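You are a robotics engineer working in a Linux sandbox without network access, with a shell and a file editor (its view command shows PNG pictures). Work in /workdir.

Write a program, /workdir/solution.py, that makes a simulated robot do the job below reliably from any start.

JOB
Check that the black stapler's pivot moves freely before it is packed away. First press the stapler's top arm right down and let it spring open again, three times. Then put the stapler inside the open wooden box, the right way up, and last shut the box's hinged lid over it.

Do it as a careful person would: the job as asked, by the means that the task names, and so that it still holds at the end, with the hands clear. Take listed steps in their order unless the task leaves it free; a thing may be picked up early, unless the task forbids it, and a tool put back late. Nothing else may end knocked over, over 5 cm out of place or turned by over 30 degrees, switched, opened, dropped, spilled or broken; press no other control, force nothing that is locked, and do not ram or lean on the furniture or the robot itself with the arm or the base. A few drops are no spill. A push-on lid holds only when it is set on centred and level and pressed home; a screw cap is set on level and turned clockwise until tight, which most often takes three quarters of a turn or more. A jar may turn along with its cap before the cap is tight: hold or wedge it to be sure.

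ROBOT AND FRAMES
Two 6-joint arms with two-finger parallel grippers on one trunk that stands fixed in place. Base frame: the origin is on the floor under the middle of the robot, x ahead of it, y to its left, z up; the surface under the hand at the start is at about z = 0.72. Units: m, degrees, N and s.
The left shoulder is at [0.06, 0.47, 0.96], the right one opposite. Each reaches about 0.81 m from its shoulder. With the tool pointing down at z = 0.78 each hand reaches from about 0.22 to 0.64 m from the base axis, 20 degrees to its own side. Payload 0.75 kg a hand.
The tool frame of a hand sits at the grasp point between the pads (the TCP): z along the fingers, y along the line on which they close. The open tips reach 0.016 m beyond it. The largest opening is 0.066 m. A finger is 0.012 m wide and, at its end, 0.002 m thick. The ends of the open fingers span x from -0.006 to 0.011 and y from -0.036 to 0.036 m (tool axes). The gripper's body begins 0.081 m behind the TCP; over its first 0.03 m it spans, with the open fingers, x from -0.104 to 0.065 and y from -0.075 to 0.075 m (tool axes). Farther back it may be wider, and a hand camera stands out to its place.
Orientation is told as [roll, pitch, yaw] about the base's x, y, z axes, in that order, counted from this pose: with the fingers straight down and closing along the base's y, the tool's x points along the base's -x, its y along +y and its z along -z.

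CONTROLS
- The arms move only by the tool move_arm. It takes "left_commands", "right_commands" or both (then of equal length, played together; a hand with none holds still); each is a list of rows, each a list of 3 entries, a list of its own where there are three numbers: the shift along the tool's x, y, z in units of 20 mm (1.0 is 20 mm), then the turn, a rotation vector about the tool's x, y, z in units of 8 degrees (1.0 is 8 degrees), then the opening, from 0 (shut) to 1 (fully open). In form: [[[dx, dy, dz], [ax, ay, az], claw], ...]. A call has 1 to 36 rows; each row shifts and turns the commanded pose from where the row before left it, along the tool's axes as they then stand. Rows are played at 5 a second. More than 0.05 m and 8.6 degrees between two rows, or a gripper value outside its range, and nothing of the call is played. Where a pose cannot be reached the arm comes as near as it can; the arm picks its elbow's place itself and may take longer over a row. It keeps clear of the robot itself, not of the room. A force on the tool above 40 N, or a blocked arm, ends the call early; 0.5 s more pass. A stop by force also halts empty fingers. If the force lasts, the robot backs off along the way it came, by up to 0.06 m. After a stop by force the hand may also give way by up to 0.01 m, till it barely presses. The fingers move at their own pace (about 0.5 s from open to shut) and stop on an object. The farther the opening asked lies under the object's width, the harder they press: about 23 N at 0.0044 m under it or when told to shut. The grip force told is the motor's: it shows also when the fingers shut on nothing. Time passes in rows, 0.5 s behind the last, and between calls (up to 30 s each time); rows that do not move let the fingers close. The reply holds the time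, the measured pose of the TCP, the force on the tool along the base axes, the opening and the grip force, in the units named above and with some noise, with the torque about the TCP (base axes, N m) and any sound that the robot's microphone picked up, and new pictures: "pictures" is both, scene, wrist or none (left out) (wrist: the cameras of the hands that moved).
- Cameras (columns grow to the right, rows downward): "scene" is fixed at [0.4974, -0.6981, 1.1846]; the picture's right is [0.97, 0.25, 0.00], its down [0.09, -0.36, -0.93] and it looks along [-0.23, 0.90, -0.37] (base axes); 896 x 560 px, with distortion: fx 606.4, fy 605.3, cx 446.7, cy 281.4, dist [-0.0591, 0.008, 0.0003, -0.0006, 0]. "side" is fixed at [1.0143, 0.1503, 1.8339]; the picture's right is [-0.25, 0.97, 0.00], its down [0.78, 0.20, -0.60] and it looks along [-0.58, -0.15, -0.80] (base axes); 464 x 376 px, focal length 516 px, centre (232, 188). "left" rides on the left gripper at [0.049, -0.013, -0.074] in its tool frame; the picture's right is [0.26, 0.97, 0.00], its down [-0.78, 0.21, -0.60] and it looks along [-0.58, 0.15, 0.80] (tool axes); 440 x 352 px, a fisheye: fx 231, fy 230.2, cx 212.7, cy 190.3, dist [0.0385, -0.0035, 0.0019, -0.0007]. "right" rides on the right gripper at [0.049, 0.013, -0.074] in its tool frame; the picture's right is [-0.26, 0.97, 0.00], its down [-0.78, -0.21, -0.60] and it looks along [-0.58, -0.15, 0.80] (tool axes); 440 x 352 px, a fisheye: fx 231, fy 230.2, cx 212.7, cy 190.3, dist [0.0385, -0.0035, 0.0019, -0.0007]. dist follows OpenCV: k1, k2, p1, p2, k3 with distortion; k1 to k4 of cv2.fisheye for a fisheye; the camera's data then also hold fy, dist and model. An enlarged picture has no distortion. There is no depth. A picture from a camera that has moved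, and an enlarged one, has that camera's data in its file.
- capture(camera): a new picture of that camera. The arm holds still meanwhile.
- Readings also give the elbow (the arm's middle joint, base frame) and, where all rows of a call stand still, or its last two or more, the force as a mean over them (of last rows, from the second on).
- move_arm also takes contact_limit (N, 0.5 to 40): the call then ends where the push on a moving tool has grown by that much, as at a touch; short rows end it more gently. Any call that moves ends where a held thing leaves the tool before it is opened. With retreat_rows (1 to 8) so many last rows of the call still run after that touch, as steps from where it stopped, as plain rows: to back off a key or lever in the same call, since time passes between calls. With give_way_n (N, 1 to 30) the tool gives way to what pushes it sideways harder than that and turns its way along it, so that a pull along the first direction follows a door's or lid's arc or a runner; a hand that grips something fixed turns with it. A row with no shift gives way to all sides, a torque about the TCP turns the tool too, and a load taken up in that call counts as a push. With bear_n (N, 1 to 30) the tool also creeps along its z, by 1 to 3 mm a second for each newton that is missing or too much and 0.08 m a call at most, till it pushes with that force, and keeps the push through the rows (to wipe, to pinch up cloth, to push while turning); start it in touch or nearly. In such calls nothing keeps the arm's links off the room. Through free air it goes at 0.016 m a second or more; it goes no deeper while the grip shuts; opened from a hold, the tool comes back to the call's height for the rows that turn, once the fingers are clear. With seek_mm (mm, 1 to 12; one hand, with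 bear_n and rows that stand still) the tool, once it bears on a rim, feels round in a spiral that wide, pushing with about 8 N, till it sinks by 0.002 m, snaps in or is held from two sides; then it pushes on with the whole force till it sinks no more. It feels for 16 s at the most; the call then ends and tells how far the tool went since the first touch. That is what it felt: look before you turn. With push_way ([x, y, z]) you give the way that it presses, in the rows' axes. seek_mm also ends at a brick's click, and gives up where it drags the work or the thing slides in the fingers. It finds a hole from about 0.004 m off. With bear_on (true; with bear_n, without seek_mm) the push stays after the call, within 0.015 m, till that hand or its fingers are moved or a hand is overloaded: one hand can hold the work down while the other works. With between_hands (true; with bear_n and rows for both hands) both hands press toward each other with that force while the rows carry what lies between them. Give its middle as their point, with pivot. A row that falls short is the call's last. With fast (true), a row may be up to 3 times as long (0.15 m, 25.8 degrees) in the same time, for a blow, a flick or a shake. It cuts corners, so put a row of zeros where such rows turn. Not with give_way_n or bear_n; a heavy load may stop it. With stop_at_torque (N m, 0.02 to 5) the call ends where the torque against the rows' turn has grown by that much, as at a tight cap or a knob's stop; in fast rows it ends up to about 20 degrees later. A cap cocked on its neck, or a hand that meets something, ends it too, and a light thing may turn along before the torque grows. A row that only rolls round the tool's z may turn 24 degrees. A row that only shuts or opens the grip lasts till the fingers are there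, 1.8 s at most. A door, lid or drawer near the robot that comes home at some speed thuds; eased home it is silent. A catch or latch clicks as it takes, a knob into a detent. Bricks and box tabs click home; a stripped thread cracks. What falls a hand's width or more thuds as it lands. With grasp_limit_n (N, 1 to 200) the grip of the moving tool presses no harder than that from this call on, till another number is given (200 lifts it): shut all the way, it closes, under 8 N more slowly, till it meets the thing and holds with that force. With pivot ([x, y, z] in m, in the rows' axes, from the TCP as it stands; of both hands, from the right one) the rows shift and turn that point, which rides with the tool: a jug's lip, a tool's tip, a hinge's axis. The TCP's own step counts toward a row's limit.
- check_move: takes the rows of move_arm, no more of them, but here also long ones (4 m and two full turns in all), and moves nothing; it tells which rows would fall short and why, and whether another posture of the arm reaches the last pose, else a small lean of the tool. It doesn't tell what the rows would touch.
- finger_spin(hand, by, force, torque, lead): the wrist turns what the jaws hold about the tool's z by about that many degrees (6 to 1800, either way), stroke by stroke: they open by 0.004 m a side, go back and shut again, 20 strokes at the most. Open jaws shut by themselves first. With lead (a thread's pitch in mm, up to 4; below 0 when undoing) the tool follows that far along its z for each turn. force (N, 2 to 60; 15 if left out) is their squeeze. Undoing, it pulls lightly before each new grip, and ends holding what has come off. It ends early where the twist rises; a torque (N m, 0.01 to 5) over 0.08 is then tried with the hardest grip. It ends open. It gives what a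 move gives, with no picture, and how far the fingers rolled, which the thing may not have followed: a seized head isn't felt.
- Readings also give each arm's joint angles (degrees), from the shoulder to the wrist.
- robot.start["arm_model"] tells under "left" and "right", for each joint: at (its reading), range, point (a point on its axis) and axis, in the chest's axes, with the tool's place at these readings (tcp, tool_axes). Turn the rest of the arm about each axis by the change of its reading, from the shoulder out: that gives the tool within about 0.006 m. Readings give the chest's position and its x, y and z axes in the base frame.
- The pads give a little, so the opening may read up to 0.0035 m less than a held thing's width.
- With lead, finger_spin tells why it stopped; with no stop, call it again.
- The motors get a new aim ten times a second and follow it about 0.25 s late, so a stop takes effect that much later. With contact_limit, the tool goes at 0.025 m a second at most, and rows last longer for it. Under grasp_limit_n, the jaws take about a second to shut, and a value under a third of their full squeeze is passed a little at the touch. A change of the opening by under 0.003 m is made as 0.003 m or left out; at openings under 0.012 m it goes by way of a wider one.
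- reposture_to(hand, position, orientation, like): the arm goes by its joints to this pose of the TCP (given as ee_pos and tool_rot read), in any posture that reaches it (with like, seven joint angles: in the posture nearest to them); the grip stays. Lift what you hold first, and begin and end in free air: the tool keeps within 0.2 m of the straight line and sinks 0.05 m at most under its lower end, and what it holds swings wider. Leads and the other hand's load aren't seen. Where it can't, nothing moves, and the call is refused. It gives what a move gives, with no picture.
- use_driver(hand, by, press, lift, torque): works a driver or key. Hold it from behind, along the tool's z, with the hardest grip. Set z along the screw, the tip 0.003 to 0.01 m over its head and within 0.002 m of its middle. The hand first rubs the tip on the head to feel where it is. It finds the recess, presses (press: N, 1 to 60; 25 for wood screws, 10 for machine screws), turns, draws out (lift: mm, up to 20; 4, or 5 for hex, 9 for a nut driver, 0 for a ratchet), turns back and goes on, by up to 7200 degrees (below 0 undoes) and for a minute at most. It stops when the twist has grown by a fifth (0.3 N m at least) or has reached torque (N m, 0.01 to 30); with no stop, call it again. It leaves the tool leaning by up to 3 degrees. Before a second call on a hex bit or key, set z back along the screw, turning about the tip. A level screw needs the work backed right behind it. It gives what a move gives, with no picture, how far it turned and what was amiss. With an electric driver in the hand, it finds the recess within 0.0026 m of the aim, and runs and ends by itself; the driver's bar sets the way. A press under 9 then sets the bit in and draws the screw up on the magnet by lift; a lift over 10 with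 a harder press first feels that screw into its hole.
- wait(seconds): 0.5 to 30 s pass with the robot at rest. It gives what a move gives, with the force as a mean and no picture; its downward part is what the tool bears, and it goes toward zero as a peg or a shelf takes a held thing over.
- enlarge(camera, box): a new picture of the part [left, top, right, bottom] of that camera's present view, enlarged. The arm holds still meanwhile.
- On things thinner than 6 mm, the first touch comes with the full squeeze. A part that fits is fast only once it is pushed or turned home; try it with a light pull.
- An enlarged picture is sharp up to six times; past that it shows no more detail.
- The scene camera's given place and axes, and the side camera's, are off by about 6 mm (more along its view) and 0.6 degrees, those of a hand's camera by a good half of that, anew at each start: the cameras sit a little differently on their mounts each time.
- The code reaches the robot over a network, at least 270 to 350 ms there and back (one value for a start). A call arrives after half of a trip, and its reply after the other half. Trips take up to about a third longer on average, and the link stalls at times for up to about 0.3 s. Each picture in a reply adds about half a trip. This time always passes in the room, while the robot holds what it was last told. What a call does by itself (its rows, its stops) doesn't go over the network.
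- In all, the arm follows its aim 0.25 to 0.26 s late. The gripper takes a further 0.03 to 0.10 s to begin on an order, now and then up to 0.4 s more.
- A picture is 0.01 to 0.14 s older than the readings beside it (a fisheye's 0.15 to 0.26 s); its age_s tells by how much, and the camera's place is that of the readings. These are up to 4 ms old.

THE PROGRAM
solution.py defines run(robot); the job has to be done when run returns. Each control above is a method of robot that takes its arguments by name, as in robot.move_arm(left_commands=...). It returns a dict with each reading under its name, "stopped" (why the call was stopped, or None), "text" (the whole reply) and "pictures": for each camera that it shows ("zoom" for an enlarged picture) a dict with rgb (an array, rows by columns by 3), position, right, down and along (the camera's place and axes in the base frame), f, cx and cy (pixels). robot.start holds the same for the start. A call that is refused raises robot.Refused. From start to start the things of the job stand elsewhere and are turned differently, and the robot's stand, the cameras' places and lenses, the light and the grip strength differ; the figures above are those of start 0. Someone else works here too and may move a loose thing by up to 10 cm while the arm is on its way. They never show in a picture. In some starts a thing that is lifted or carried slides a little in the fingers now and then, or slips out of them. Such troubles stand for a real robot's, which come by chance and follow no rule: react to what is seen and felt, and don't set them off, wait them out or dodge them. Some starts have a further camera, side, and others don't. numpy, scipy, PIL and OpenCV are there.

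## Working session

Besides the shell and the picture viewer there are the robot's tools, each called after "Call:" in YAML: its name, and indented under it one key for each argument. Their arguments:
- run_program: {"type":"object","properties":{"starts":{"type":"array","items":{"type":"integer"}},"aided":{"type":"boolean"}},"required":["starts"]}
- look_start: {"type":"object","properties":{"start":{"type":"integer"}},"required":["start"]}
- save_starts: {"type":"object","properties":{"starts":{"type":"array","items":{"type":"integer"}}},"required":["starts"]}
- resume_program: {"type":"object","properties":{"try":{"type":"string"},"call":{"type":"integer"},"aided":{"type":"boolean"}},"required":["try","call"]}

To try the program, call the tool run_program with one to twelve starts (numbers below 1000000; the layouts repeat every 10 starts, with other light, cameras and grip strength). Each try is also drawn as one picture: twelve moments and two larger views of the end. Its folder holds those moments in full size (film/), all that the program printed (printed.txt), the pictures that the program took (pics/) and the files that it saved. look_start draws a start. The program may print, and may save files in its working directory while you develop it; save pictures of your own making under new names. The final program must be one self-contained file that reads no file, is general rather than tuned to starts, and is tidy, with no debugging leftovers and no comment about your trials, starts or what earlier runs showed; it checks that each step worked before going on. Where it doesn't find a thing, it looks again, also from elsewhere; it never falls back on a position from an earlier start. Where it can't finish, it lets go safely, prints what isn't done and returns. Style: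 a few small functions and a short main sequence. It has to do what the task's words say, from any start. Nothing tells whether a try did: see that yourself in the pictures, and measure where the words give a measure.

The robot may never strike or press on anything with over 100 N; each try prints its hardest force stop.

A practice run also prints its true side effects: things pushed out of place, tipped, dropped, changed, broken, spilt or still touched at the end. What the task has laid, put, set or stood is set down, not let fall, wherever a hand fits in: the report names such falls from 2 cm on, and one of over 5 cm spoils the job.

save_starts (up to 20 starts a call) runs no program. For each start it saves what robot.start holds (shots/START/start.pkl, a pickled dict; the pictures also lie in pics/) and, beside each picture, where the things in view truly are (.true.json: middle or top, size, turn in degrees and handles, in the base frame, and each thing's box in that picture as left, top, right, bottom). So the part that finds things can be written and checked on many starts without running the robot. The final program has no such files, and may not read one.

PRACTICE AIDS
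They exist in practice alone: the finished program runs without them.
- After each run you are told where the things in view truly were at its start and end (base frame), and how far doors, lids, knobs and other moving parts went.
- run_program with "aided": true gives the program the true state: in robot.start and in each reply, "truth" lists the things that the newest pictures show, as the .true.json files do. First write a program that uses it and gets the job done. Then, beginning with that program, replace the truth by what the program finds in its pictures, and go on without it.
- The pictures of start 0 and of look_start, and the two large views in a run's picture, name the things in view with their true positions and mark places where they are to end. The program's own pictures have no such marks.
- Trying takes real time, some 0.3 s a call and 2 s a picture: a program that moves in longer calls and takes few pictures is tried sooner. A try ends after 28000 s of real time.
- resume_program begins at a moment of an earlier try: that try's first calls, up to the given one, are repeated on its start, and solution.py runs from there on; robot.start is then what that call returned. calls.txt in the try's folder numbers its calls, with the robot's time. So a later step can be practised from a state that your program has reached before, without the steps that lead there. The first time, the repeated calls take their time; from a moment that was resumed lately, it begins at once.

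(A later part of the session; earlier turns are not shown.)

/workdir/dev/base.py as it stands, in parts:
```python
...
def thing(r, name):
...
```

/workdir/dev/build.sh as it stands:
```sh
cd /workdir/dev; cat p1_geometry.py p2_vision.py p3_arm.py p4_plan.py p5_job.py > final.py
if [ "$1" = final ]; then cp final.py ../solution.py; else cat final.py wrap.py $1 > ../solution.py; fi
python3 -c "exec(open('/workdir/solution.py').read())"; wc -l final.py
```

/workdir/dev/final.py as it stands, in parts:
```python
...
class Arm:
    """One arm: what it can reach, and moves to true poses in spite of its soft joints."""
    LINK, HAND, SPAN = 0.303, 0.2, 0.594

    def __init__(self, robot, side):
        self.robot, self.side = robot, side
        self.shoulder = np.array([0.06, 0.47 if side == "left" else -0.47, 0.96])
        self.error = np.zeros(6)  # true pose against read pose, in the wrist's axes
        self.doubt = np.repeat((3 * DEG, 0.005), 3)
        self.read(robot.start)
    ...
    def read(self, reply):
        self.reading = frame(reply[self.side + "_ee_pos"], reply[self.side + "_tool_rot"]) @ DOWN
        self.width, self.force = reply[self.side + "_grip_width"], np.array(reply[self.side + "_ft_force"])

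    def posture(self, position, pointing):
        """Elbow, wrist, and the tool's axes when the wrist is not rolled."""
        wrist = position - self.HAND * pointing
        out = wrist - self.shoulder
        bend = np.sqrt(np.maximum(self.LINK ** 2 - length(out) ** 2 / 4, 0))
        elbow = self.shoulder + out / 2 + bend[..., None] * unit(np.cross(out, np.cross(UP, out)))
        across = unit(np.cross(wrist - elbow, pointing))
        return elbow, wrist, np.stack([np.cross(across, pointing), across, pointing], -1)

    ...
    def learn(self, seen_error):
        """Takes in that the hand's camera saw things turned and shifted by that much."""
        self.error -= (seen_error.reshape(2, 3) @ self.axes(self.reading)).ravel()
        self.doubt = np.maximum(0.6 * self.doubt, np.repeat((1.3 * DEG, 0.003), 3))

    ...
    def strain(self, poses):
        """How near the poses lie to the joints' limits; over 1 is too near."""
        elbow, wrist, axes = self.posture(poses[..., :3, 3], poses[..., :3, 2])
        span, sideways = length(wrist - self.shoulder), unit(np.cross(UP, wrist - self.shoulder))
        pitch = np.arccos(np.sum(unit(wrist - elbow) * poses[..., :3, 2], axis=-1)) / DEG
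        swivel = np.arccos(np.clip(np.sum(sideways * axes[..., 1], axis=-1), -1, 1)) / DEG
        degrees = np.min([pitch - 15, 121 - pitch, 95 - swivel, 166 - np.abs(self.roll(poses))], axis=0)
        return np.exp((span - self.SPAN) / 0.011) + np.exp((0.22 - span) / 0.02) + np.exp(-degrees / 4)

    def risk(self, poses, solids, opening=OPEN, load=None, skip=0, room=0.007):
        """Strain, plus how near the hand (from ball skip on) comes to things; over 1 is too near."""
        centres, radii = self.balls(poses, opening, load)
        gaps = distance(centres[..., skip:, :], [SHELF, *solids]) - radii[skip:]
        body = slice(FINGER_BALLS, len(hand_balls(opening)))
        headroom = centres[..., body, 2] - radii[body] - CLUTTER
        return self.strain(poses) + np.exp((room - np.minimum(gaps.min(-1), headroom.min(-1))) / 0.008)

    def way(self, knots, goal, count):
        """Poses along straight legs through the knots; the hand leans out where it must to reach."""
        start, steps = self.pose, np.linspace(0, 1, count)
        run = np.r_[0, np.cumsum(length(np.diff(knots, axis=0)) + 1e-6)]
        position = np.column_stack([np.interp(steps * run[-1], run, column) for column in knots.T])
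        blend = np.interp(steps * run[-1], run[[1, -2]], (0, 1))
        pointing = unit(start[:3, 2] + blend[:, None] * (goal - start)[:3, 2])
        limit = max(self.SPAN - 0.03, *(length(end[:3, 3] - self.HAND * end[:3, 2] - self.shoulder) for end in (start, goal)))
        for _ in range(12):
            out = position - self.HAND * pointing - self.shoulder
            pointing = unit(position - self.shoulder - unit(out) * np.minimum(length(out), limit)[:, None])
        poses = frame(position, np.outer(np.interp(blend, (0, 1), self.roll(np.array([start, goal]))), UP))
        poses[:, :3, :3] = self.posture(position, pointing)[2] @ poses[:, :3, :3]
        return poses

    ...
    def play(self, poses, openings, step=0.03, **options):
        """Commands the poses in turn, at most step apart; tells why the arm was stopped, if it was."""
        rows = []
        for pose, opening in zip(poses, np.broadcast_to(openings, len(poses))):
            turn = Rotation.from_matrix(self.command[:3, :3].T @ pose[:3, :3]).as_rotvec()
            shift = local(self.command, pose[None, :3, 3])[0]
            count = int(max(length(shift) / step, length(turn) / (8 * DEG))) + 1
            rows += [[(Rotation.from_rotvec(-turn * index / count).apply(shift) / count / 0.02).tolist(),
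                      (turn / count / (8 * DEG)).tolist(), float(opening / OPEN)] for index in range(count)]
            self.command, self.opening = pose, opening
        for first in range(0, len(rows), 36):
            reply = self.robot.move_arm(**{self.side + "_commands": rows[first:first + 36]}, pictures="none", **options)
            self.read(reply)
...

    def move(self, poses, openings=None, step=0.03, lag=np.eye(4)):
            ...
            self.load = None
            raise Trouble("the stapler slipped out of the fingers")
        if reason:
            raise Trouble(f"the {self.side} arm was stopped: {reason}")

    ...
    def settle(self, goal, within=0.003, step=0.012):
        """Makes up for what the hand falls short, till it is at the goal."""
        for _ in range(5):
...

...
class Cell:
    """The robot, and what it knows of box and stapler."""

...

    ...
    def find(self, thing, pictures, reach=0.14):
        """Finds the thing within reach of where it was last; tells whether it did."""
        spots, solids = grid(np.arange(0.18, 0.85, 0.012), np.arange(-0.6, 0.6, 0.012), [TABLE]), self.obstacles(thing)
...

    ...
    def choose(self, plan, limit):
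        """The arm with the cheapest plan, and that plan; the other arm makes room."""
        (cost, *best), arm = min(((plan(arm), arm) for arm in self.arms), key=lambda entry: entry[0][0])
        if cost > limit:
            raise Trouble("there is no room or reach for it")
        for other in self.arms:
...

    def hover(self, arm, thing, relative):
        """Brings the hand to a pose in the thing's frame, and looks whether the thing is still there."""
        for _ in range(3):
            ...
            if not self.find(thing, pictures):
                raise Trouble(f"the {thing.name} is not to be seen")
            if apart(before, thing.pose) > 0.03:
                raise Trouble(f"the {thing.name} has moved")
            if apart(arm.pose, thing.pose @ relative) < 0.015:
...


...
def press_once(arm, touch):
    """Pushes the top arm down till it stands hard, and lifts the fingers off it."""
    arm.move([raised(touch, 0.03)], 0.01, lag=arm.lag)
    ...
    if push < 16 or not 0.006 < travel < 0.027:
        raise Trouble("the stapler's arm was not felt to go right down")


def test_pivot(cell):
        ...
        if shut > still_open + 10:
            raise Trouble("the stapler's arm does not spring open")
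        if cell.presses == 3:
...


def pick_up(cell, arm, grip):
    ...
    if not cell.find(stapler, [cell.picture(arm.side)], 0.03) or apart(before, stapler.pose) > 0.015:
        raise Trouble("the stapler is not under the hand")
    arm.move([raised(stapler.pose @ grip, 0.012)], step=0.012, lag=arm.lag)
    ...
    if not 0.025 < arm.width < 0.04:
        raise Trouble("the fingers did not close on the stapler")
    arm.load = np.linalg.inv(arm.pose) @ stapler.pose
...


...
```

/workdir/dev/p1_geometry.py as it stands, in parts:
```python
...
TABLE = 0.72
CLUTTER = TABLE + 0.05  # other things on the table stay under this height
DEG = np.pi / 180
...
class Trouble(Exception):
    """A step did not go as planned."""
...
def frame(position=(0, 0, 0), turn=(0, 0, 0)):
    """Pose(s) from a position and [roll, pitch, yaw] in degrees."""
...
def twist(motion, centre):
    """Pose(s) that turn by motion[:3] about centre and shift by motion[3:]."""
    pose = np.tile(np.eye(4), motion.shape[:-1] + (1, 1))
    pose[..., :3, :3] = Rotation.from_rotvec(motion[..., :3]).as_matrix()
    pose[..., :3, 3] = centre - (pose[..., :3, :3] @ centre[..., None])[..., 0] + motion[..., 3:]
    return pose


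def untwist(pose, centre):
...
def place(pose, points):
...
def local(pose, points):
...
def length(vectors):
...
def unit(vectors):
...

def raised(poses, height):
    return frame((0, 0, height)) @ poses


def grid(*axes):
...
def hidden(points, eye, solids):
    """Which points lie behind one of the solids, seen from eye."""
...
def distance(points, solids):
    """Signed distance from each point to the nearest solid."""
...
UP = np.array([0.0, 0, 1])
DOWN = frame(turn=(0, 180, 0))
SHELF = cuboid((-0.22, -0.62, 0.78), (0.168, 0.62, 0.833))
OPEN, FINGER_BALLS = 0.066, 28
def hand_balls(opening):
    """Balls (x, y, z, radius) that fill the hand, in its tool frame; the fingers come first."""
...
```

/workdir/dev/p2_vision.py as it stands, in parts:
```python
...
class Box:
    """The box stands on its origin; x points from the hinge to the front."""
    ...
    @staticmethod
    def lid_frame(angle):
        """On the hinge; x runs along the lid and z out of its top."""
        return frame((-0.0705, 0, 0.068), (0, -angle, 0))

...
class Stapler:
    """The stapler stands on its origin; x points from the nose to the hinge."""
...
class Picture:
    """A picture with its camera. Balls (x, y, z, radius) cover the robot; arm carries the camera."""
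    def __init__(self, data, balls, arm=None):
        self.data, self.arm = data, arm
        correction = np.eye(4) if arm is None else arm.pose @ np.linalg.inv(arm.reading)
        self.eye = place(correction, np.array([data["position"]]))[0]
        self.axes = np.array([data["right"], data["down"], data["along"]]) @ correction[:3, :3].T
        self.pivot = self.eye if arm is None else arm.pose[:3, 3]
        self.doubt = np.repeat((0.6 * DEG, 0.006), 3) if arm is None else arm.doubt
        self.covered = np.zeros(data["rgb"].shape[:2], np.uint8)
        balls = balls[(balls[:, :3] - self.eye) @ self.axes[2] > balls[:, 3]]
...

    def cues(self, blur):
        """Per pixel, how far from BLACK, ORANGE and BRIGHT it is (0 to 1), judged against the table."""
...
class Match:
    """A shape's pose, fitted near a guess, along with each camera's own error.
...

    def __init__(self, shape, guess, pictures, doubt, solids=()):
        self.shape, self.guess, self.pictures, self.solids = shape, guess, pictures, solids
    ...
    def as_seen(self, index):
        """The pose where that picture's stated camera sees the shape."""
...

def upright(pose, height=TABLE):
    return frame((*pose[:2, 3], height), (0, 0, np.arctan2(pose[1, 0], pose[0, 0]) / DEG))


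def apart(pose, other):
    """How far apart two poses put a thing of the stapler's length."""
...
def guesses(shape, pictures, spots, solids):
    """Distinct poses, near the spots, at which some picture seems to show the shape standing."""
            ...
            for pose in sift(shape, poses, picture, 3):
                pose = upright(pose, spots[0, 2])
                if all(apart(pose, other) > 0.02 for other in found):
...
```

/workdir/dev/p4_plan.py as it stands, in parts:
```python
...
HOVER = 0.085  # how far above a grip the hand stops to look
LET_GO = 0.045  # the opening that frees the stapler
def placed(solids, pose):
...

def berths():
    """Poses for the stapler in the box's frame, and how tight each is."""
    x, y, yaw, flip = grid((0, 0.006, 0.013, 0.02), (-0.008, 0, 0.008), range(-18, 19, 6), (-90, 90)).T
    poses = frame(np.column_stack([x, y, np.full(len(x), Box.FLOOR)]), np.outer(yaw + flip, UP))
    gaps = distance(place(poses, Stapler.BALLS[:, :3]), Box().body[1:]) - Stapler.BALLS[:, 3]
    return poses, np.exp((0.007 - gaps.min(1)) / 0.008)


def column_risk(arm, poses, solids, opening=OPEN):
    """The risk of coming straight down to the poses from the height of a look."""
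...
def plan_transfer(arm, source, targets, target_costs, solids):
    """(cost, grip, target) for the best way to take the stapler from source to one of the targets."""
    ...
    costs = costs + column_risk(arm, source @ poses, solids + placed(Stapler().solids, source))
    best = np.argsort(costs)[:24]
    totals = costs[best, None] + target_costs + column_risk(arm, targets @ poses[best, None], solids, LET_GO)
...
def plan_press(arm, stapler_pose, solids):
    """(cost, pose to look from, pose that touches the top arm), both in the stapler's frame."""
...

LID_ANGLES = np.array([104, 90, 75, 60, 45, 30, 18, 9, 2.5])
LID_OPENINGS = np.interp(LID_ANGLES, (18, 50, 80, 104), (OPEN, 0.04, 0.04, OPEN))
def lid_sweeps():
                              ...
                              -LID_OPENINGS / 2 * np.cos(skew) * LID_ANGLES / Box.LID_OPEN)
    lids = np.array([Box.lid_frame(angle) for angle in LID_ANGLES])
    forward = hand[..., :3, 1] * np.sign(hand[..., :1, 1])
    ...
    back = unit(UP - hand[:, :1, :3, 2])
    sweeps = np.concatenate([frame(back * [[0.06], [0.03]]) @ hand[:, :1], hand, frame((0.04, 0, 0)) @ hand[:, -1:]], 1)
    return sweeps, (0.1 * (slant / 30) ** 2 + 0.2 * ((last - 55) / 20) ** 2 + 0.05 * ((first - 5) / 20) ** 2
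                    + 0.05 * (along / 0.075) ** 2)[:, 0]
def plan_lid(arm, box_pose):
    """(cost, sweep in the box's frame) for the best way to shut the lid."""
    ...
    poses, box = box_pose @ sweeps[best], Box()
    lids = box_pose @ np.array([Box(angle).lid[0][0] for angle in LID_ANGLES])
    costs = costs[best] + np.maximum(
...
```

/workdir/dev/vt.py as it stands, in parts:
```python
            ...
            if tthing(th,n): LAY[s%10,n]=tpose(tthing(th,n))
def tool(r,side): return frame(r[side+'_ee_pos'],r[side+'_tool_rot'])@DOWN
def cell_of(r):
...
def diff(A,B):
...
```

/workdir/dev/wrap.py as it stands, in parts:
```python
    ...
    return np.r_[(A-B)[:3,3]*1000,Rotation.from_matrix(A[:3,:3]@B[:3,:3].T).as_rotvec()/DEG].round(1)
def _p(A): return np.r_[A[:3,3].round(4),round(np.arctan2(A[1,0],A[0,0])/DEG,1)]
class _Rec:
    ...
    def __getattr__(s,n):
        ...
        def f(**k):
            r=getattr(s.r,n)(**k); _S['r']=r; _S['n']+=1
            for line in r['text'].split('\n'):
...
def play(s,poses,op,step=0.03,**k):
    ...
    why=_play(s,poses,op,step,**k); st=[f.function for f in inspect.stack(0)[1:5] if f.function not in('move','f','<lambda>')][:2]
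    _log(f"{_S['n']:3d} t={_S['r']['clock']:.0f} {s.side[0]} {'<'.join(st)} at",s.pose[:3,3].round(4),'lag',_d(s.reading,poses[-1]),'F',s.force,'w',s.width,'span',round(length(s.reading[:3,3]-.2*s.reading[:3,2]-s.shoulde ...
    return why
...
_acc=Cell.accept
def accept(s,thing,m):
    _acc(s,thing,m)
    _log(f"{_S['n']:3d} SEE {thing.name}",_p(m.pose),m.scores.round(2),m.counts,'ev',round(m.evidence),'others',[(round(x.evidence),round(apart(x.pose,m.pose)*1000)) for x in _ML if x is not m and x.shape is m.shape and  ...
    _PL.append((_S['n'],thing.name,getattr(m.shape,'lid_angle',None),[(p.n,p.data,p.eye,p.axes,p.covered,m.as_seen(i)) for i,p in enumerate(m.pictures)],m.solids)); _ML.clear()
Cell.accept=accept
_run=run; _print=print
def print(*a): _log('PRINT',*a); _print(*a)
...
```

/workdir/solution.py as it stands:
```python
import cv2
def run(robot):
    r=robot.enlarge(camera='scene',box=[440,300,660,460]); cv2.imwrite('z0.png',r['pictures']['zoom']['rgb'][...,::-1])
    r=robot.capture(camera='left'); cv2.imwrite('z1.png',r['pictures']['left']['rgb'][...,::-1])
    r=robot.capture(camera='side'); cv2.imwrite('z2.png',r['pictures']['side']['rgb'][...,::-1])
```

View /workdir/m.png

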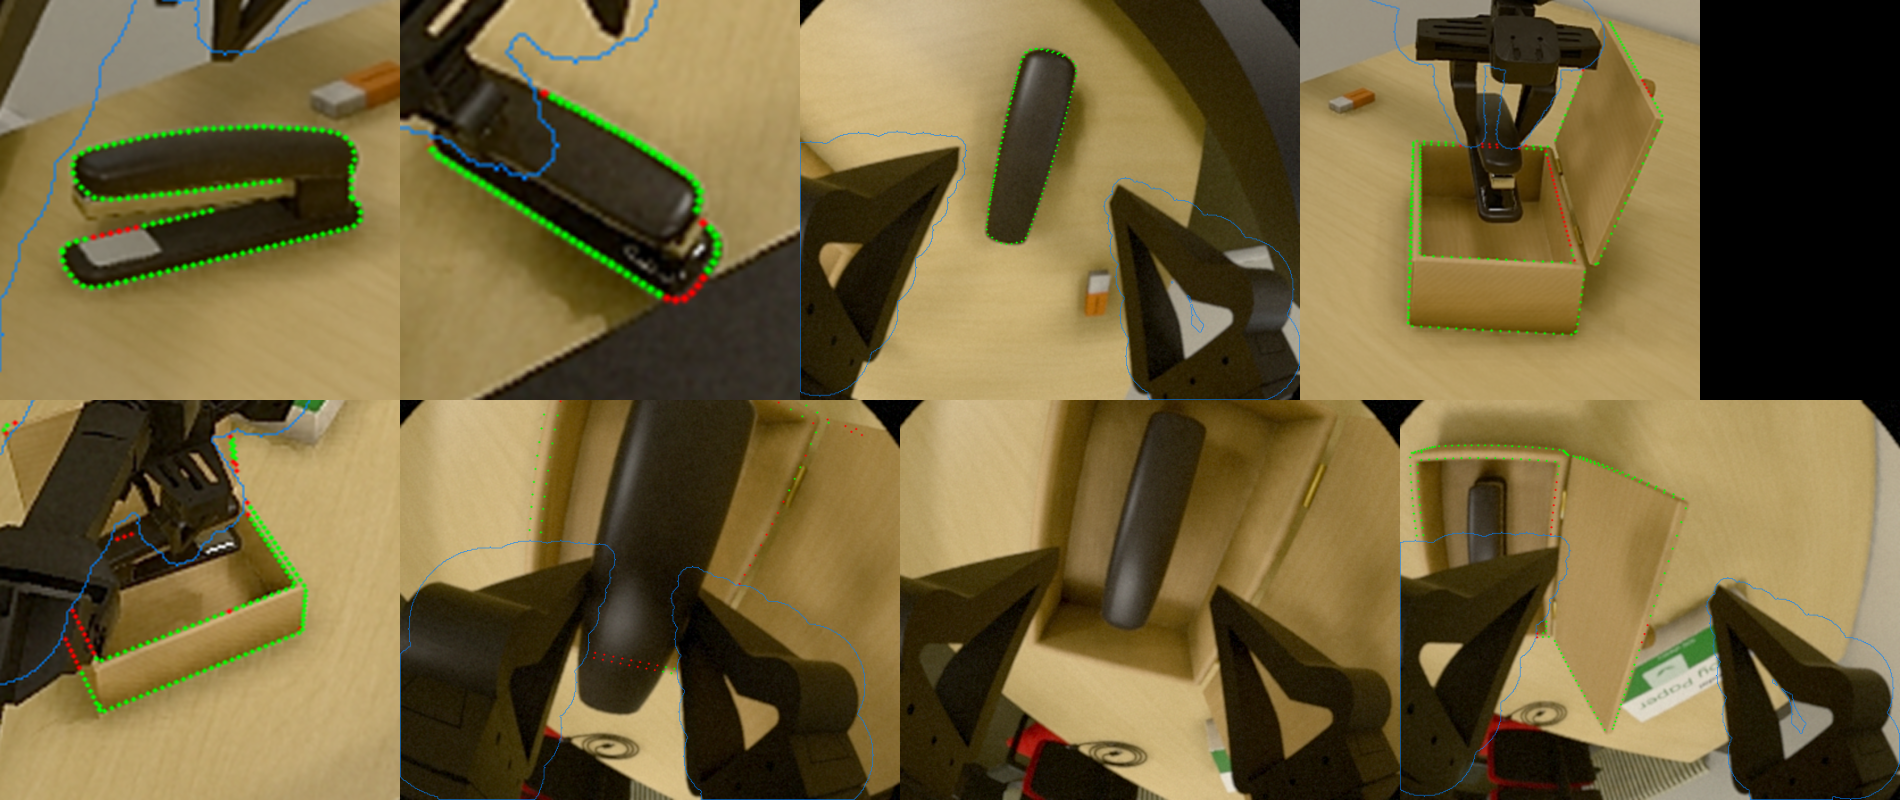

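```bash
cd /workdir; export OMP_NUM_THREADS=1 OPENBLAS_NUM_THREADS=1
cat > dev/p3_arm.py <<'E'


# ---------------------------------------------------------------- arms

class Arm:
    """One arm: what it can reach, and moves to true poses in spite of its soft joints."""
    LINK, HAND, SPAN = 0.303, 0.2, 0.594

    def __init__(self, robot, side):
        self.robot, self.side = robot, side
        self.shoulder = np.array([0.06, 0.47 if side == "left" else -0.47, 0.96])
        self.error = np.zeros(6)  # true pose against read pose, in the wrist's axes
        self.doubt = np.repeat((3 * DEG, 0.005), 3)
        self.read(robot.start)
        self.command, self.opening = self.reading, OPEN
        self.load = None  # pose of the held stapler in the tool frame

    def read(self, reply):
        self.reading = frame(reply[self.side + "_ee_pos"], reply[self.side + "_tool_rot"]) @ DOWN
        self.width, self.push = reply[self.side + "_grip_width"], reply[self.side + "_ft_force"][2]

    def posture(self, position, pointing):
        """Elbow, wrist, and the tool's axes when the wrist is not rolled."""
        wrist = position - self.HAND * pointing
        out = wrist - self.shoulder
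        bend = np.sqrt(np.maximum(self.LINK ** 2 - length(out) ** 2 / 4, 0))
        elbow = self.shoulder + out / 2 + bend[..., None] * unit(np.cross(out, np.cross(UP, out)))
        across = unit(np.cross(wrist - elbow, pointing))
        return elbow, wrist, np.stack([np.cross(across, pointing), across, pointing], -1)

    def axes(self, poses):
        return self.posture(poses[..., :3, 3], poses[..., :3, 2])[2]

    def roll(self, poses):
        turn = self.axes(poses).swapaxes(-1, -2) @ poses[..., :3, :3]
        return np.arctan2(turn[..., 1, 0], turn[..., 0, 0]) / DEG

    def corrected(self, poses, sign=1):
        """The true poses for read ones; with sign -1, the other way round."""
        motion = sign * self.error.reshape(2, 3) @ self.axes(poses).swapaxes(-1, -2)
        return twist(motion.reshape(poses.shape[:-2] + (6,)), poses[..., :3, 3]) @ poses

    @property
    def pose(self):
        return self.corrected(self.reading)

    @property
    def lag(self):
        """How far the command is ahead of the hand."""
        return untwist(self.command @ np.linalg.inv(self.reading), self.reading[:3, 3])

    def learn(self, seen_error):
        """Takes in that the hand's camera saw things turned and shifted by that much."""
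        self.error -= (seen_error.reshape(2, 3) @ self.axes(self.reading)).ravel()
        self.doubt = np.maximum(0.6 * self.doubt, np.repeat((1.5 * DEG, 0.003), 3))

    def balls(self, poses, opening, load=None):
        """Centres and radii of balls that fill hand, load and arm at these poses."""
        hand = hand_balls(opening)
        if load is not None:
            hand = np.vstack([hand, np.column_stack([place(load, Stapler.BALLS[:, :3]), Stapler.BALLS[:, 3]])])
        elbow, wrist, _ = self.posture(poses[..., :3, 3], poses[..., :3, 2])
        links = [end + np.linspace(0.2, 1, 6)[:, None] * (elbow[..., None, :] - end)
                 for end in (wrist[..., None, :], self.shoulder)]
        return np.concatenate([place(poses, hand[:, :3]), *links], -2), np.r_[hand[:, 3], [0.035] * 12]

    def strain(self, poses):
        """How near the poses lie to the joints' limits; over 1 is too near."""
        poses = self.corrected(poses, -1)
        elbow, wrist, axes = self.posture(poses[..., :3, 3], poses[..., :3, 2])
        span, sideways = length(wrist - self.shoulder), unit(np.cross(UP, wrist - self.shoulder))
        pitch = angle(unit(wrist - elbow), poses[..., :3, 2])
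        degrees = np.min([pitch - 15, 121 - pitch, 95 - angle(sideways, axes[..., 1]),
                          166 - np.abs(self.roll(poses))], axis=0)
        return np.exp((span - self.SPAN) / 0.011) + np.exp((0.22 - span) / 0.02) + np.exp(-degrees / 4)

    def risk(self, poses, solids, opening=OPEN, load=None, skip=0, room=0.007):
        """Strain, plus how near the hand (from ball skip on) comes to things; over 1 is too near."""
        centres, radii = self.balls(poses, opening, load)
        gaps = distance(centres[..., skip:-6, :], [SHELF, *solids]) - radii[skip:-6]
        body = slice(FINGER_BALLS, len(hand_balls(opening)))
        headroom = centres[..., body, 2] - radii[body] - CLUTTER
        return self.strain(poses) + np.exp((room - np.minimum(gaps.min(-1), headroom.min(-1))) / 0.008)

    def way(self, knots, goal, count):
        """Poses along straight legs through the knots; the hand leans out where it must to reach."""
        ends = np.array([self.pose, goal])
        run = np.r_[0, np.cumsum(length(np.diff(knots, axis=0)) + 1e-6)]
        steps = np.linspace(0, run[-1], count)
        position = np.column_stack([np.interp(steps, run, column) for column in knots.T])
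        blend = np.interp(steps, run[[1, -2]], (0, 1))
        pointing = unit(ends[0, :3, 2] + blend[:, None] * (ends[1] - ends[0])[:3, 2])
        limit = np.maximum(length(ends[:, :3, 3] - self.HAND * ends[:, :3, 2] - self.shoulder), self.SPAN - 0.04)
        for _ in range(12):
            out = position - self.HAND * pointing - self.shoulder
            span = np.minimum(length(out), np.interp(blend, (0, 1), limit))
            pointing = unit(position - self.shoulder - unit(out) * span[:, None])
        poses = frame(position, np.outer(np.interp(blend, (0, 1), self.roll(ends)), UP))
        poses[:, :3, :3] = self.posture(position, pointing)[2] @ poses[:, :3, :3]
        return poses

    def route(self, goal, solids):
        """The knots of a short way that keeps well clear of the solids and ends going down."""
        start, end = self.pose[:3, 3], goal[:3, 3]
        aside, best = unit(np.cross(UP, end - start)), (np.inf, None)
        for height, detour in grid((0, 0.88, 0.92, 0.97, 1.02, 1.06), (0, -0.06, 0.06, -0.13, 0.13, -0.2, 0.2)):
            first, last = (np.r_[point[:2], max(point[2], height)] for point in (start, end + 0.015 * UP))
            for share in (0.5,) if detour == 0 else (0.25, 0.5, 0.75):
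                knots = np.array([start, first, first + share * (last - first) + detour * aside, last, end])
                cost = length(np.diff(knots, axis=0)).sum()
                if cost < best[0]:
                    risks = self.risk(self.way(knots, goal, 30), solids, self.width, self.load, room=0.022)
                    cost += np.maximum(risks - np.linspace(risks[0], risks[-1], 30), 0).max() + 0.3 * risks.mean()
                    best = min(best, (cost, knots), key=lambda entry: entry[0])
        return best[1]

    def play(self, poses, openings, step=0.03):
        """Commands the poses in turn, in rows no longer than step; tells why the arm was stopped, if it was."""
        rows = []
        for pose, opening in zip(poses, np.broadcast_to(openings, len(poses))):
            turn = Rotation.from_matrix(self.command[:3, :3].T @ pose[:3, :3]).as_rotvec()
            shift = local(self.command, pose[None, :3, 3])[0]
            count = int(max(length(shift) / step, length(turn) / (8 * DEG))) + 1
            rows += [[(Rotation.from_rotvec(-turn * index / count).apply(shift) / count / 0.02).tolist(),
                      (turn / count / (8 * DEG)).tolist(), float(opening / OPEN)] for index in range(count)]
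            self.command, self.opening = pose, opening
        for first in range(0, len(rows), 36):
            reply = self.robot.move_arm(**{self.side + "_commands": rows[first:first + 36]}, pictures="none")
            self.read(reply)
            if reply["stopped"]:
                self.command = self.reading
                return reply["stopped"]
        return None

    def move(self, poses, opening=None, step=0.012, lead=np.zeros(6)):
        """Goes through true poses, with the commands ahead of them by lead."""
        aims = [twist(lead, pose[:3, 3]) @ self.corrected(pose, -1) for pose in poses]
        reason = self.play(aims, self.opening if opening is None else opening, step)
        if self.load is not None and self.width < 0.02:
            self.load = None
            raise Trouble("the stapler slipped out of the fingers")
        if reason:
            raise Trouble(f"the {self.side} arm was stopped: {reason}")

    def settle(self, goal, within=0.003):
        """Makes up for what the hand falls short, till it is at the goal."""
        for _ in range(4):
            off = (self.pose - goal)[:3, 3]
            if length(off * (1, 1, 1 if off[2] > 0 else 0.5)) < within and apart(self.pose, goal) < 3 * within:
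                return
            self.move([goal], lead=self.lag * (off[2] * self.lag[5] < 2e-5))

    def travel(self, goal, solids, opening=None):
        """Goes through free air to about the goal."""
        knots, step = self.route(goal, solids), 0.03 if self.load is None else 0.02
        turn = np.ptp(self.roll(np.array([self.pose, goal])))
        count = int(length(np.diff(knots, axis=0)).sum() / step + turn / 8) + 3
        self.move([*raised(self.way(knots, goal, count)[1:-1], 0.01), goal], opening, 0.04)

    def grip(self, opening):
        self.play([self.command] * 2, opening)
E
python3 - <<'E'
s=open('dev/p1_geometry.py').read()
s=s.replace('''def raised(''','''def angle(first, second):
    return np.arccos(np.clip(np.sum(first * second, axis=-1), -1, 1)) / DEG


def raised(''')
s=s.replace("Rotation.from_rotvec(motion[..., :3]).as_matrix()\n","Rotation.from_rotvec(motion[..., :3].reshape(-1, 3)).as_matrix().reshape(pose[..., :3, :3].shape)\n")
open('dev/p1_geometry.py','w').write(s)
s=open('dev/p2_vision.py').read()
s=s.replace('''        correction = np.eye(4) if arm is None else arm.pose @ np.linalg.inv(arm.reading)
        self.eye = place(correction, np.array([data["position"]]))[0]
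        self.axes = np.array([data["right"], data["down"], data["along"]]) @ correction[:3, :3].T
        self.pivot = self.eye if arm is None else arm.pose[:3, 3]
        self.doubt = np.repeat((0.6 * DEG, 0.006), 3) if arm is None else arm.doubt
''','''        self.eye, self.axes = np.array(data["position"]), np.array([data["right"], data["down"], data["along"]])
        self.pivot, self.doubt = self.eye, np.repeat((0.6 * DEG, 0.006), 3)
        if arm:
            self.shift(arm.pose @ np.linalg.inv(arm.reading))
            self.pivot, self.doubt = arm.pose[:3, 3], arm.doubt
''')
s=s.replace('''    def cues(self, blur):''','''    def shift(self, correction):
        self.eye, self.axes = place(correction, self.eye[None])[0], self.axes @ correction[:3, :3].T

    def cues(self, blur):''')
s=s.replace('''def upright(pose, height=TABLE):
    return frame((*pose[:2, 3], height), (0, 0, np.arctan2(pose[1, 0], pose[0, 0]) / DEG))
''','''def upright(pose):
    """The pose, set level on the table or on the box's floor."""
    height = TABLE + Box.FLOOR * (pose[2, 3] > TABLE + Box.FLOOR / 2)
    return frame((*pose[:2, 3], height), (0, 0, np.arctan2(pose[1, 0], pose[0, 0]) / DEG))
''').replace("upright(pose, spots[0, 2])","upright(pose)")
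s=s.replace("def lid_frame(angle):","def lid_frame(degrees):").replace("(0, -angle, 0))","(0, -degrees, 0))")
open('dev/p2_vision.py','w').write(s)

s=open('dev/p4_plan.py').read()
old=s[s.index("def berths():"):s.index("def column_risk")]
new='''def berths():
    """Poses for the stapler in the box's frame, and how awkward each is."""
    x, y, tilt, yaw, flip = grid((0, 0.006, 0.013, 0.02), (-0.008, 0, 0.008), (-7, 0, 7), range(-16, 17, 8), (-90, 90)).T
    poses = frame(np.column_stack([x, y, Box.FLOOR + 0.001 * np.abs(tilt)]), np.column_stack([0 * x, tilt, yaw + flip]))
    gaps = distance(place(poses, Stapler.BALLS[:, :3]), Box().body[1:]) - Stapler.BALLS[:, 3]
    return poses, np.exp((0.007 - gaps.min(1)) / 0.008) + 0.04 * np.abs(tilt)


'''
s=s.replace(old,new)
s=s.replace("best = np.argsort(costs)[:24]","best = np.argsort(costs)[:40]")
s=s.replace("LID_ANGLES = np.array([104, 90, 75, 60, 45, 30, 18, 9, 2.5])","LID_ANGLES = np.array([104, 90, 75, 60, 45, 30, 20, 12, 5])")
s=s.replace("frame((0.04, 0, 0)) @ hand[:, -1:]","frame((0.04, 0, 0.008)) @ hand[:, -1:]").replace("((last - 55) / 20)","((last - 60) / 20)")
s=s.replace("Box.lid_frame(angle) for angle","Box.lid_frame(degrees) for degrees").replace("Box(angle).lid[0][0] for angle","Box(degrees).lid[0][0] for degrees")
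s+='''

def plan_view(arm, point, solids, facing=None):
    """(cost, pose) for a slanting look at the point through the hand's camera, square to facing if given."""
    bearing, away, height = grid(range(0, 360, 20), (0.12, 0.18), (0.93, 1.0)).T
    poses = (frame((*point[:2], 0), np.outer(bearing, UP))
             @ frame(np.column_stack([-away, 0 * away, height]), (0, -12, 0)) @ DOWN)
    eyes = place(poses, np.array([(0.049, 0, -0.074)]))[:, 0]
    costs = arm.risk(poses, solids, load=arm.load, room=0.025) + [hidden(point[None], eye, [SHELF, *solids])[0] for eye in eyes]
    costs += 0.3 * (height - away) if facing is None else np.abs(poses[:, :3, 0] @ facing) + height - away - 0.75
    return costs.min(), poses[costs.argmin()]
'''
open('dev/p4_plan.py','w').write(s)
E
cat > dev/p5_job.py <<'E'


# ---------------------------------------------------------------- the work cell

STANDING = np.array([1e-4, 1e-4, 4 * DEG, 0.012, 0.012, 1e-4])  # doubt about a thing's pose
HELD = np.repeat((5 * DEG, 0.007), 3)
HALF_TURN = frame(turn=(0, 0, 180))


class Thing:
    def __init__(self, name, shape):
        self.name, self.shape, self.pose = name, shape, None

    @property
    def solids(self):
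        return [] if self.pose is None else placed(self.shape.solids, self.pose)


class Cell:
    """The robot, and what it knows of box and stapler."""

    def __init__(self, robot):
        self.robot = robot
        self.arms = [Arm(robot, side) for side in ("left", "right")]
        self.fixed = [camera for camera in ("scene", "side") if camera in robot.start["pictures"]]
        self.box, self.stapler = Thing("box", Box()), Thing("stapler", Stapler())
        self.presses = 0

    @property
    def holder(self):
        return next((arm for arm in self.arms if arm.load is not None), None)

    def obstacles(self, thing=None):
        """The solids of all that stands on the table, but for that thing."""
        things = [self.box] if self.holder else [self.box, self.stapler]
        return [solid for other in things if other is not thing for solid in other.solids]

    def picture(self, camera, data=None):
        data = data or self.robot.capture(camera=camera)["pictures"][camera]
        carrier, cover = None, []
        for arm in self.arms:
            centres, radii = arm.balls(arm.pose, arm.width)
            if camera == arm.side:
                carrier = arm
                cover.append(np.column_stack([centres, radii + 0.004])[:FINGER_BALLS])
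            else:
                cover.append(np.column_stack([centres, radii + 0.012]))
        return Picture(data, np.vstack(cover), carrier)

    def pictures(self, *arms):
        return [self.picture(camera) for camera in self.fixed + [arm.side for arm in arms]]

    def accept(self, thing, match):
        """Takes over the thing's pose, and what it tells about the cameras."""
        thing.pose = match.pose
        for picture, error, count, score in zip(match.pictures, match.state[1:], match.counts, match.scores):
            if count > 40 and score > 0.5:
                picture.shift(np.linalg.inv(twist(error, picture.pivot)))
                picture.doubt = 0.3 * picture.doubt
                if picture.arm:
                    picture.arm.learn(error)

    def find(self, thing, pictures, reach=0.14):
        """Finds the thing within reach of where it was last; tells whether it did."""
        spots, solids = grid(np.arange(0.18, 0.85, 0.012), np.arange(-0.6, 0.6, 0.012), [TABLE]), self.obstacles(thing)
        candidates = []
        if thing.pose is not None:
            spots, candidates = spots[length((spots - thing.pose[:3, 3])[:, :2]) < reach], [upright(thing.pose)]
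        if thing is self.stapler:
            spots[distance(spots + 0.003 * UP, solids) < 0, 2] += Box.FLOOR
            spots = spots[distance(spots + 0.02 * UP, solids) > 0.01]
        elif self.holder:
            solids = placed(Stapler().solids, self.holder.pose @ self.holder.load)
        candidates += [pose for pose in guesses(thing.shape, pictures, spots, solids)
                       if thing.pose is None or apart(pose, thing.pose) > 0.015]
        matches = [Match(thing.shape, pose, pictures, STANDING, solids) for pose in candidates]
        matches = [match for match in matches if match.score > 0.5 and match.evidence > 10]
        if matches:
            self.accept(thing, max(matches, key=lambda match: match.evidence + (
                0 if thing.pose is None else 6 * match.pose[:3, 0] @ thing.pose[:3, 0])))
        return bool(matches)

    def park(self, arm):
        """Takes the hand up and to its own side, out of the fixed cameras' way."""
        goals = frame(grid((0.2, 0.3), arm.shoulder[1] * np.array([0.6, 0.85, 1.2, 1.4]), [1.06])) @ DOWN
        middle = np.mean([thing.pose[:3, 3] for thing in (self.box, self.stapler) if thing.pose is not None]
                         or [(0.45, 0, TABLE)], axis=0)
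        sight = np.vstack([np.linspace(self.robot.start["pictures"][camera]["position"], middle, 30)
                           for camera in self.fixed])
        clear = length(arm.balls(goals, OPEN)[0][:, :, None] - sight).min((1, 2))
        costs = arm.strain(goals) - np.minimum(clear, 0.2) + 0.1 * length(goals[:, :3, 3] - arm.pose[:3, 3])
        if apart(arm.pose, goals[costs.argmin()]) > 0.06:
            arm.travel(goals[costs.argmin()], self.obstacles())

    def choose(self, plan, limit):
        """The arm with the cheapest plan, and that plan; the other arm makes room."""
        (cost, *best), arm = min(((plan(arm), arm) for arm in self.arms), key=lambda entry: entry[0][0])
        if cost > limit:
            raise Trouble("there is no room or reach for it")
        for other in self.arms:
            if other is not arm:
                self.park(other)
        return arm, *best

    def view(self, point, facing=None):
        """Pictures from all cameras, after one hand has gone to look at the point."""
        arm, pose = self.choose(lambda arm: plan_view(arm, point + 0.05 * UP, self.box.solids, facing)
                                if arm.load is None else (np.inf, None), 5)
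        arm.travel(pose, self.obstacles(), OPEN)
        return self.pictures(arm)

    def search(self, thing, pictures):
        """Finds the thing anywhere on the table, if need be by looking from elsewhere."""
        points = [] if thing.pose is None else [thing.pose[:3, 3]]
        points += list(grid((0.33, 0.55), (0.25, 0, -0.25), [TABLE]))
        while not self.find(thing, pictures, 1.5):
            if not points:
                raise Trouble(f"the {thing.name} is not to be found")
            pictures = self.view(points.pop(0))
        return pictures

    def survey(self, pictures):
        """Finds box and stapler anew, and makes sure which end of the stapler is its nose."""
        pictures, stapler = self.search(self.box, pictures), self.stapler
        if self.holder:
            return
        pictures = self.search(stapler, pictures)
        for second_look in (False, True):
            ends = [Match(stapler.shape, stapler.pose @ turn, pictures, STANDING, self.box.solids)
                    for turn in (np.eye(4), HALF_TURN)]
            self.accept(stapler, max(ends, key=lambda match: match.evidence))
            if second_look or abs(ends[0].evidence - ends[1].evidence) > 20:
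                return
            pictures = self.view(stapler.pose[:3, 3], stapler.pose[:3, 0])

    def hover(self, arm, thing, relative):
        """Brings the hand to a pose in the thing's frame, and looks whether the thing is still there."""
        for _ in range(3):
            before = thing.pose
            arm.travel(before @ relative, self.obstacles(), OPEN if arm.load is None else None)
            pictures = self.pictures(arm)
            if not self.find(thing, pictures):
                raise Trouble(f"the {thing.name} is not to be seen")
            if apart(before, thing.pose) > 0.035:
                raise Trouble(f"the {thing.name} has moved")
            if apart(arm.pose, thing.pose @ relative) < 0.02:
                break
        return pictures

    def withdraw(self):
        """Lifts the hands off whatever they were at."""
        for arm in self.arms:
            if arm.pose[2, 3] < 0.86:
                if arm.load is None:
                    arm.grip(max(arm.opening, LET_GO))
                arm.move([raised(arm.pose, 0.88 - arm.pose[2, 3])])
            self.park(arm)


# ---------------------------------------------------------------- the job

def press_once(arm, touch):
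    """Pushes the top arm down till it stands hard, and lifts the fingers off it."""
    arm.move([raised(touch, 0.025)], 0.01, 0.02)
    arm.settle(raised(touch, 0.014))
    lead, heights, pushes, stalled = arm.lag, [], [], False
    for depth in np.arange(0.004, 0.055, 0.0035):
        arm.move([raised(touch, -depth)], step=0.006, lead=lead)
        heights.append((arm.pose - touch)[2, 3])
        pushes.append(arm.push)
        stalled = pushes[-1] - pushes[0] > 11 and heights[-2] - heights[-1] < 0.0015
        if stalled or heights[-1] < -0.028:
            break
    arm.move([raised(touch, 0.045)])
    if not stalled or heights[-1] > -0.005:
        raise Trouble("the stapler's arm was not felt to go right down")


def test_pivot(cell):
    stapler = cell.stapler
    arm, look, touch = cell.choose(lambda arm: plan_press(arm, stapler.pose, cell.box.solids), 5)
    while True:
        pictures = cell.hover(arm, stapler, look)
        sprung, shut = (Match(Stapler(pressed), stapler.pose, pictures, STANDING, cell.box.solids).evidence
                        for pressed in (0, Stapler.TRAVEL))
        if shut > sprung + 10:
            raise Trouble("the stapler's arm does not spring open")
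        if cell.presses == 3:
            return
        press_once(arm, stapler.pose @ touch)
        cell.presses += 1


def pick_up(cell, arm, grip):
    stapler = cell.stapler
    cell.hover(arm, stapler, raised(grip, HOVER))
    arm.settle(raised(stapler.pose @ grip, 0.045))
    before = stapler.pose
    if not cell.find(stapler, [cell.picture(arm.side)], 0.03) or apart(before, stapler.pose) > 0.015:
        raise Trouble("the stapler is not under the hand")
    arm.move([raised(stapler.pose @ grip, 0.015)], lead=arm.lag)
    arm.settle(stapler.pose @ grip)
    arm.grip(0)
    if not 0.025 < arm.width < 0.04:
        raise Trouble("the fingers did not close on the stapler")
    arm.load = np.linalg.inv(arm.pose) @ stapler.pose
    arm.load[1, 3] = 0
    arm.move([raised(arm.pose, HOVER)], step=0.01)


def check_load(cell, arm, pictures):
    """Measures how the stapler now sits in the fingers."""
    match = Match(cell.stapler.shape, arm.pose @ arm.load, pictures, HELD, cell.box.solids)
    if match.score > 0.45:
        cell.accept(cell.stapler, match)
        arm.load = np.linalg.inv(arm.pose) @ match.pose


def set_down(cell, arm, target):
    goal = target @ np.linalg.inv(arm.load)
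    arm.settle(raised(goal, HOVER - 0.01), 0.004)
    arm.move([raised(goal, 0.02)], step=0.01, lead=arm.lag * (arm.lag[5] < 0))
    arm.settle(raised(goal, 0.01))
    arm.settle(raised(goal, -0.001))
    arm.load, cell.stapler.pose = None, target
    arm.grip(LET_GO)
    arm.move([raised(goal, HOVER + 0.02)])


def best_berth(cell, arm):
    """Where in the box the held stapler is best put."""
    poses, costs = berths()
    costs += column_risk(arm, cell.box.pose @ poses @ np.linalg.inv(arm.load), cell.box.solids, LET_GO)
    return poses[costs.argmin()]


def is_packed(cell):
    corners = local(cell.box.pose, place(cell.stapler.pose, Stapler.BALLS[:, :3]))
    return not cell.holder and np.all(np.abs(corners[:, :2]) < Box.INNER)


def pack_stapler(cell):
    box, stapler, (poses, costs) = cell.box, cell.stapler, berths()
    if is_packed(cell):
        return
    if not cell.holder:
        arm, grip, _ = cell.choose(lambda arm: plan_transfer(arm, stapler.pose, box.pose @ poses, costs, box.solids), 6)
        pick_up(cell, arm, grip)
    arm = cell.holder
    check_load(cell, arm, cell.hover(arm, box, raised(best_berth(cell, arm) @ np.linalg.inv(arm.load), HOVER)))
    set_down(cell, arm, box.pose @ best_berth(cell, arm))
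    arm.grip(OPEN)
    pictures = cell.pictures(arm)
    if not (cell.find(box, pictures) and cell.find(stapler, pictures) and is_packed(cell)):
        raise Trouble("the stapler is not seen to stand in the box")


def shut_lid(cell):
    box = cell.box
    arm, sweep = cell.choose(lambda arm: plan_lid(arm, box.pose), 4)
    cell.hover(arm, box, sweep[0])
    sweep = box.pose @ sweep
    arm.settle(sweep[0], 0.005)
    arm.move(sweep[1:-3], [OPEN, *LID_OPENINGS[:-2]], 0.007)
    arm.settle(sweep[-3])
    arm.move(sweep[-2:], step=0.004, lead=arm.lag)
    box.shape = Box(0)
    arm.move([raised(sweep[-1], 0.08)])
    cell.park(arm)
    if not cell.find(box, cell.pictures()):
        box.shape = Box()
        raise Trouble("the lid is not seen to be shut")


def run(robot):
    cell = Cell(robot)
    cell.survey([cell.picture(camera, robot.start["pictures"][camera]) for camera in cell.fixed])
    for step in (test_pivot, pack_stapler, shut_lid):
        for attempt in range(4):
            try:
                if attempt:
                    cell.withdraw()
                    cell.survey(cell.pictures())
                step(cell)
                break
            except Trouble as trouble:
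                print(step.__name__, trouble)
        else:
            return
E
python3 - <<'E'
s=open('dev/wrap.py').read()
s=s.replace("'F',s.force,","'F',_S['r'][s.side+'_ft_force'],").replace("_S['r']=r; _S['n']+=1","_S['r']=r if 'left_ee_pos' in r else _S['r']; _S['n']+=1")
s=s.replace("    _acc(s,thing,m)\n","    _PL.append((_S['n'],thing.name,getattr(m.shape,'lid_angle',None),[(p.n,p.data,p.eye,p.axes,p.covered,m.as_seen(i)) for i,p in enumerate(m.pictures)],m.solids))\n    _acc(s,thing,m)\n")
s=s.replace("""    _PL.append((_S['n'],thing.name,getattr(m.shape,'lid_angle',None),[(p.n,p.data,p.eye,p.axes,p.covered,m.as_seen(i)) for i,p in enumerate(m.pictures)],m.solids)); _ML.clear()""","    _ML.clear()")
s=s.replace("def _p(A): return np.r_[A[:3,3].round(4),round(np.arctan2(A[1,0],A[0,0])/DEG,1)]","def _p(A): return np.r_[A[:3,3].round(4),Rotation.from_matrix(A[:3,:3]).as_euler('xyz',degrees=True).round(1)]")
open('dev/wrap.py','w').write(s)
E
sh dev/build.sh
```

```text
980 final.py
```

Call:
run_program:
  starts: [0,5,6]
  aided: true

```text
start 0: the program ran to its end; ended at 147 s after 83 calls; force stops 0; side effects: none; picture: runs/008_start0/film.png
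truly, at the start (base frame, m): stapler arm middle [0.323, 0.076, 0.761], turned to -0.0 degrees (shut 0.0, open 9.0); stapler middle [0.322, 0.076, 0.736], turned 26.0 degrees; block box top [0.52, -0.011, 0.726], turned -67.0 degrees; block box lid middle [0.485, 0.073, 0.858], turned to 104.0 degrees (shut 0.0, open 104.0); eraser middle [0.432, 0.291, 0.726], turned -135.0 degrees; block box middle [0.52, -0.011, 0.754], turned -67.0 degrees
truly, at the end (base frame, m): stapler arm middle [0.52, -0.011, 0.767], turned to -0.0 degrees (shut 0.0, open 9.0); stapler middle [0.519, -0.012, 0.742], turned 38.0 degrees; block box lid middle [0.485, 0.073, 0.858], turned to 104.0 degrees (shut 0.0, open 104.0); block box middle [0.52, -0.011, 0.754], turned -67.0 degrees; eraser middle [0.432, 0.291, 0.726], turned -135.0 degrees; USB cable connector middle [0.563, -0.328, 0.723], turned 45.0 degrees; USB cable connector middle [0.487, -0.336, 0.723], turned -135.0 degrees; USB cable middle [0.566, -0.339, 0.722]; ream of paper middle [0.849, -0.184, 0.746], turned -145.0 degrees
truly, parts that move: stapler arm turns from 0 (shut) to 9 (open) degrees: -0 at the start, -0 to 9 on the way, -0 at the end; block box lid turns from 0 (shut) to 104 (open) degrees: 104 at the start, 104 to 104 on the way, 104 at the end
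x, pictures) and cell.find(stapler, pictures) and is_packed(cell)):
            ~~~~~~~~~^^^^^^^^^^^^^^^
  File "solution.py", line 765, in find
    candidates += [pose for pose in guesses(thing.shape, pictures, spots, solids)
                                    ~~~~~~~^^^^^^^^^^^^^^^^^^^^^^^^^^^^^^^^^^^^^^
  File "solution.py", line 419, in guesses
    for pose in sift(shape, poses, picture, 3):
                ~~~~^^^^^^^^^^^^^^^^^^^^^^^^^^
  File "solution.py", line 340, in sift
    best = poses[np.argsort(-rate(shape, poses, picture, gap))[:keep]]
                             ~~~~^^^^^^^^^^^^^^^^^^^^^^^^^^^^
  File "solution.py", line 319, in rate
    shape.outlines[key, size] = outline[np.linspace(0, len(outline) - 1, 64).astype(int)]
                                ~~~~~~~^^^^^^^^^^^^^^^^^^^^^^^^^^^^^^^^^^^^^^^^^^^^^^^^^^
IndexError: index 0 is out of bounds for axis 0 with size 0

start 5: the program ran to its end; ended at 496 s after 183 calls; force stops 0; side effects: none; picture: runs/008_start5/film.png
truly, at the start (base frame, m): stapler arm middle [0.316, 0.185, 0.761], turned to -0.0 degrees (shut 0.0, open 9.0); stapler middle [0.317, 0.186, 0.736], turned -136.0 degrees; block box top [0.482, -0.061, 0.726], turned -117.0 degrees; block box lid middle [0.524, 0.021, 0.858], turned to 104.0 degrees (shut 0.0, open 104.0); eraser middle [0.441, 0.229, 0.726], turned -135.0 degrees; block box middle [0.482, -0.061, 0.754], turned -117.0 degrees
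truly, at the end (base frame, m): stapler arm middle [0.483, -0.063, 0.767], turned to -0.0 degrees (shut 0.0, open 9.0); stapler middle [0.482, -0.062, 0.742], turned -17.0 degrees; block box top [0.482, -0.061, 0.726], turned -117.0 degrees; block box lid middle [0.524, 0.021, 0.858], turned to 104.0 degrees (shut 0.0, open 104.0); block box middle [0.482, -0.061, 0.754], turned -117.0 degrees; USB cable connector middle [0.593, -0.301, 0.723], turned -135.0 degrees; USB cable connector middle [0.669, -0.293, 0.723], turned 45.0 degrees; USB cable middle [0.672, -0.304, 0.722]; eraser middle [0.441, 0.229, 0.726], turned -135.0 degrees
truly, parts that move: stapler arm turns from 0 (shut) to 9 (open) degrees: -0 at the start, -0 to 9 on the way, -0 at the end; block box lid turns from 0 (shut) to 104 (open) degrees: 104 at the start, 104 to 104 on the way, 104 at the end
pack_stapler the stapler is not seen to stand in the box
pack_stapler the stapler is not to be found
pack_stapler the stapler is not to be found
pack_stapler the stapler is not to be found

start 6: the program ran to its end; ended at 524 s after 201 calls; force stops 0; side effects: none; picture: runs/008_start6/film.png
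truly, at the start (base frame, m): stapler arm middle [0.362, 0.127, 0.761], turned to -0.0 degrees (shut 0.0, open 9.0); stapler middle [0.362, 0.129, 0.736], turned -96.0 degrees; block box top [0.561, -0.072, 0.726], turned -57.0 degrees; block box lid middle [0.511, 0.005, 0.858], turned to 104.0 degrees (shut 0.0, open 104.0); block box middle [0.561, -0.072, 0.754], turned -57.0 degrees
truly, at the end (base frame, m): stapler arm middle [0.564, -0.073, 0.767], turned to -0.0 degrees (shut 0.0, open 9.0); stapler middle [0.565, -0.072, 0.742], turned -138.0 degrees; block box top [0.561, -0.072, 0.726], turned -57.0 degrees; block box lid middle [0.511, 0.005, 0.858], turned to 104.0 degrees (shut 0.0, open 104.0); USB cable connector middle [0.593, -0.372, 0.723], turned -135.0 degrees; USB cable connector middle [0.669, -0.364, 0.723], turned 45.0 degrees; USB cable middle [0.672, -0.374, 0.722]; block box middle [0.561, -0.072, 0.754], turned -57.0 degrees; eraser middle [0.522, 0.327, 0.726], turned -135.0 degrees
truly, parts that move: stapler arm turns from 0 (shut) to 9 (open) degrees: -0 at the start, -0 to 9 on the way, -0 at the end; block box lid turns from 0 (shut) to 104 (open) degrees: 104 at the start, 104 to 104 on the way, 104 at the end
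pack_stapler the stapler is not seen to stand in the box
pack_stapler the stapler is not to be found
pack_stapler the stapler is not to be found
pack_stapler the stapler is not to be found
```

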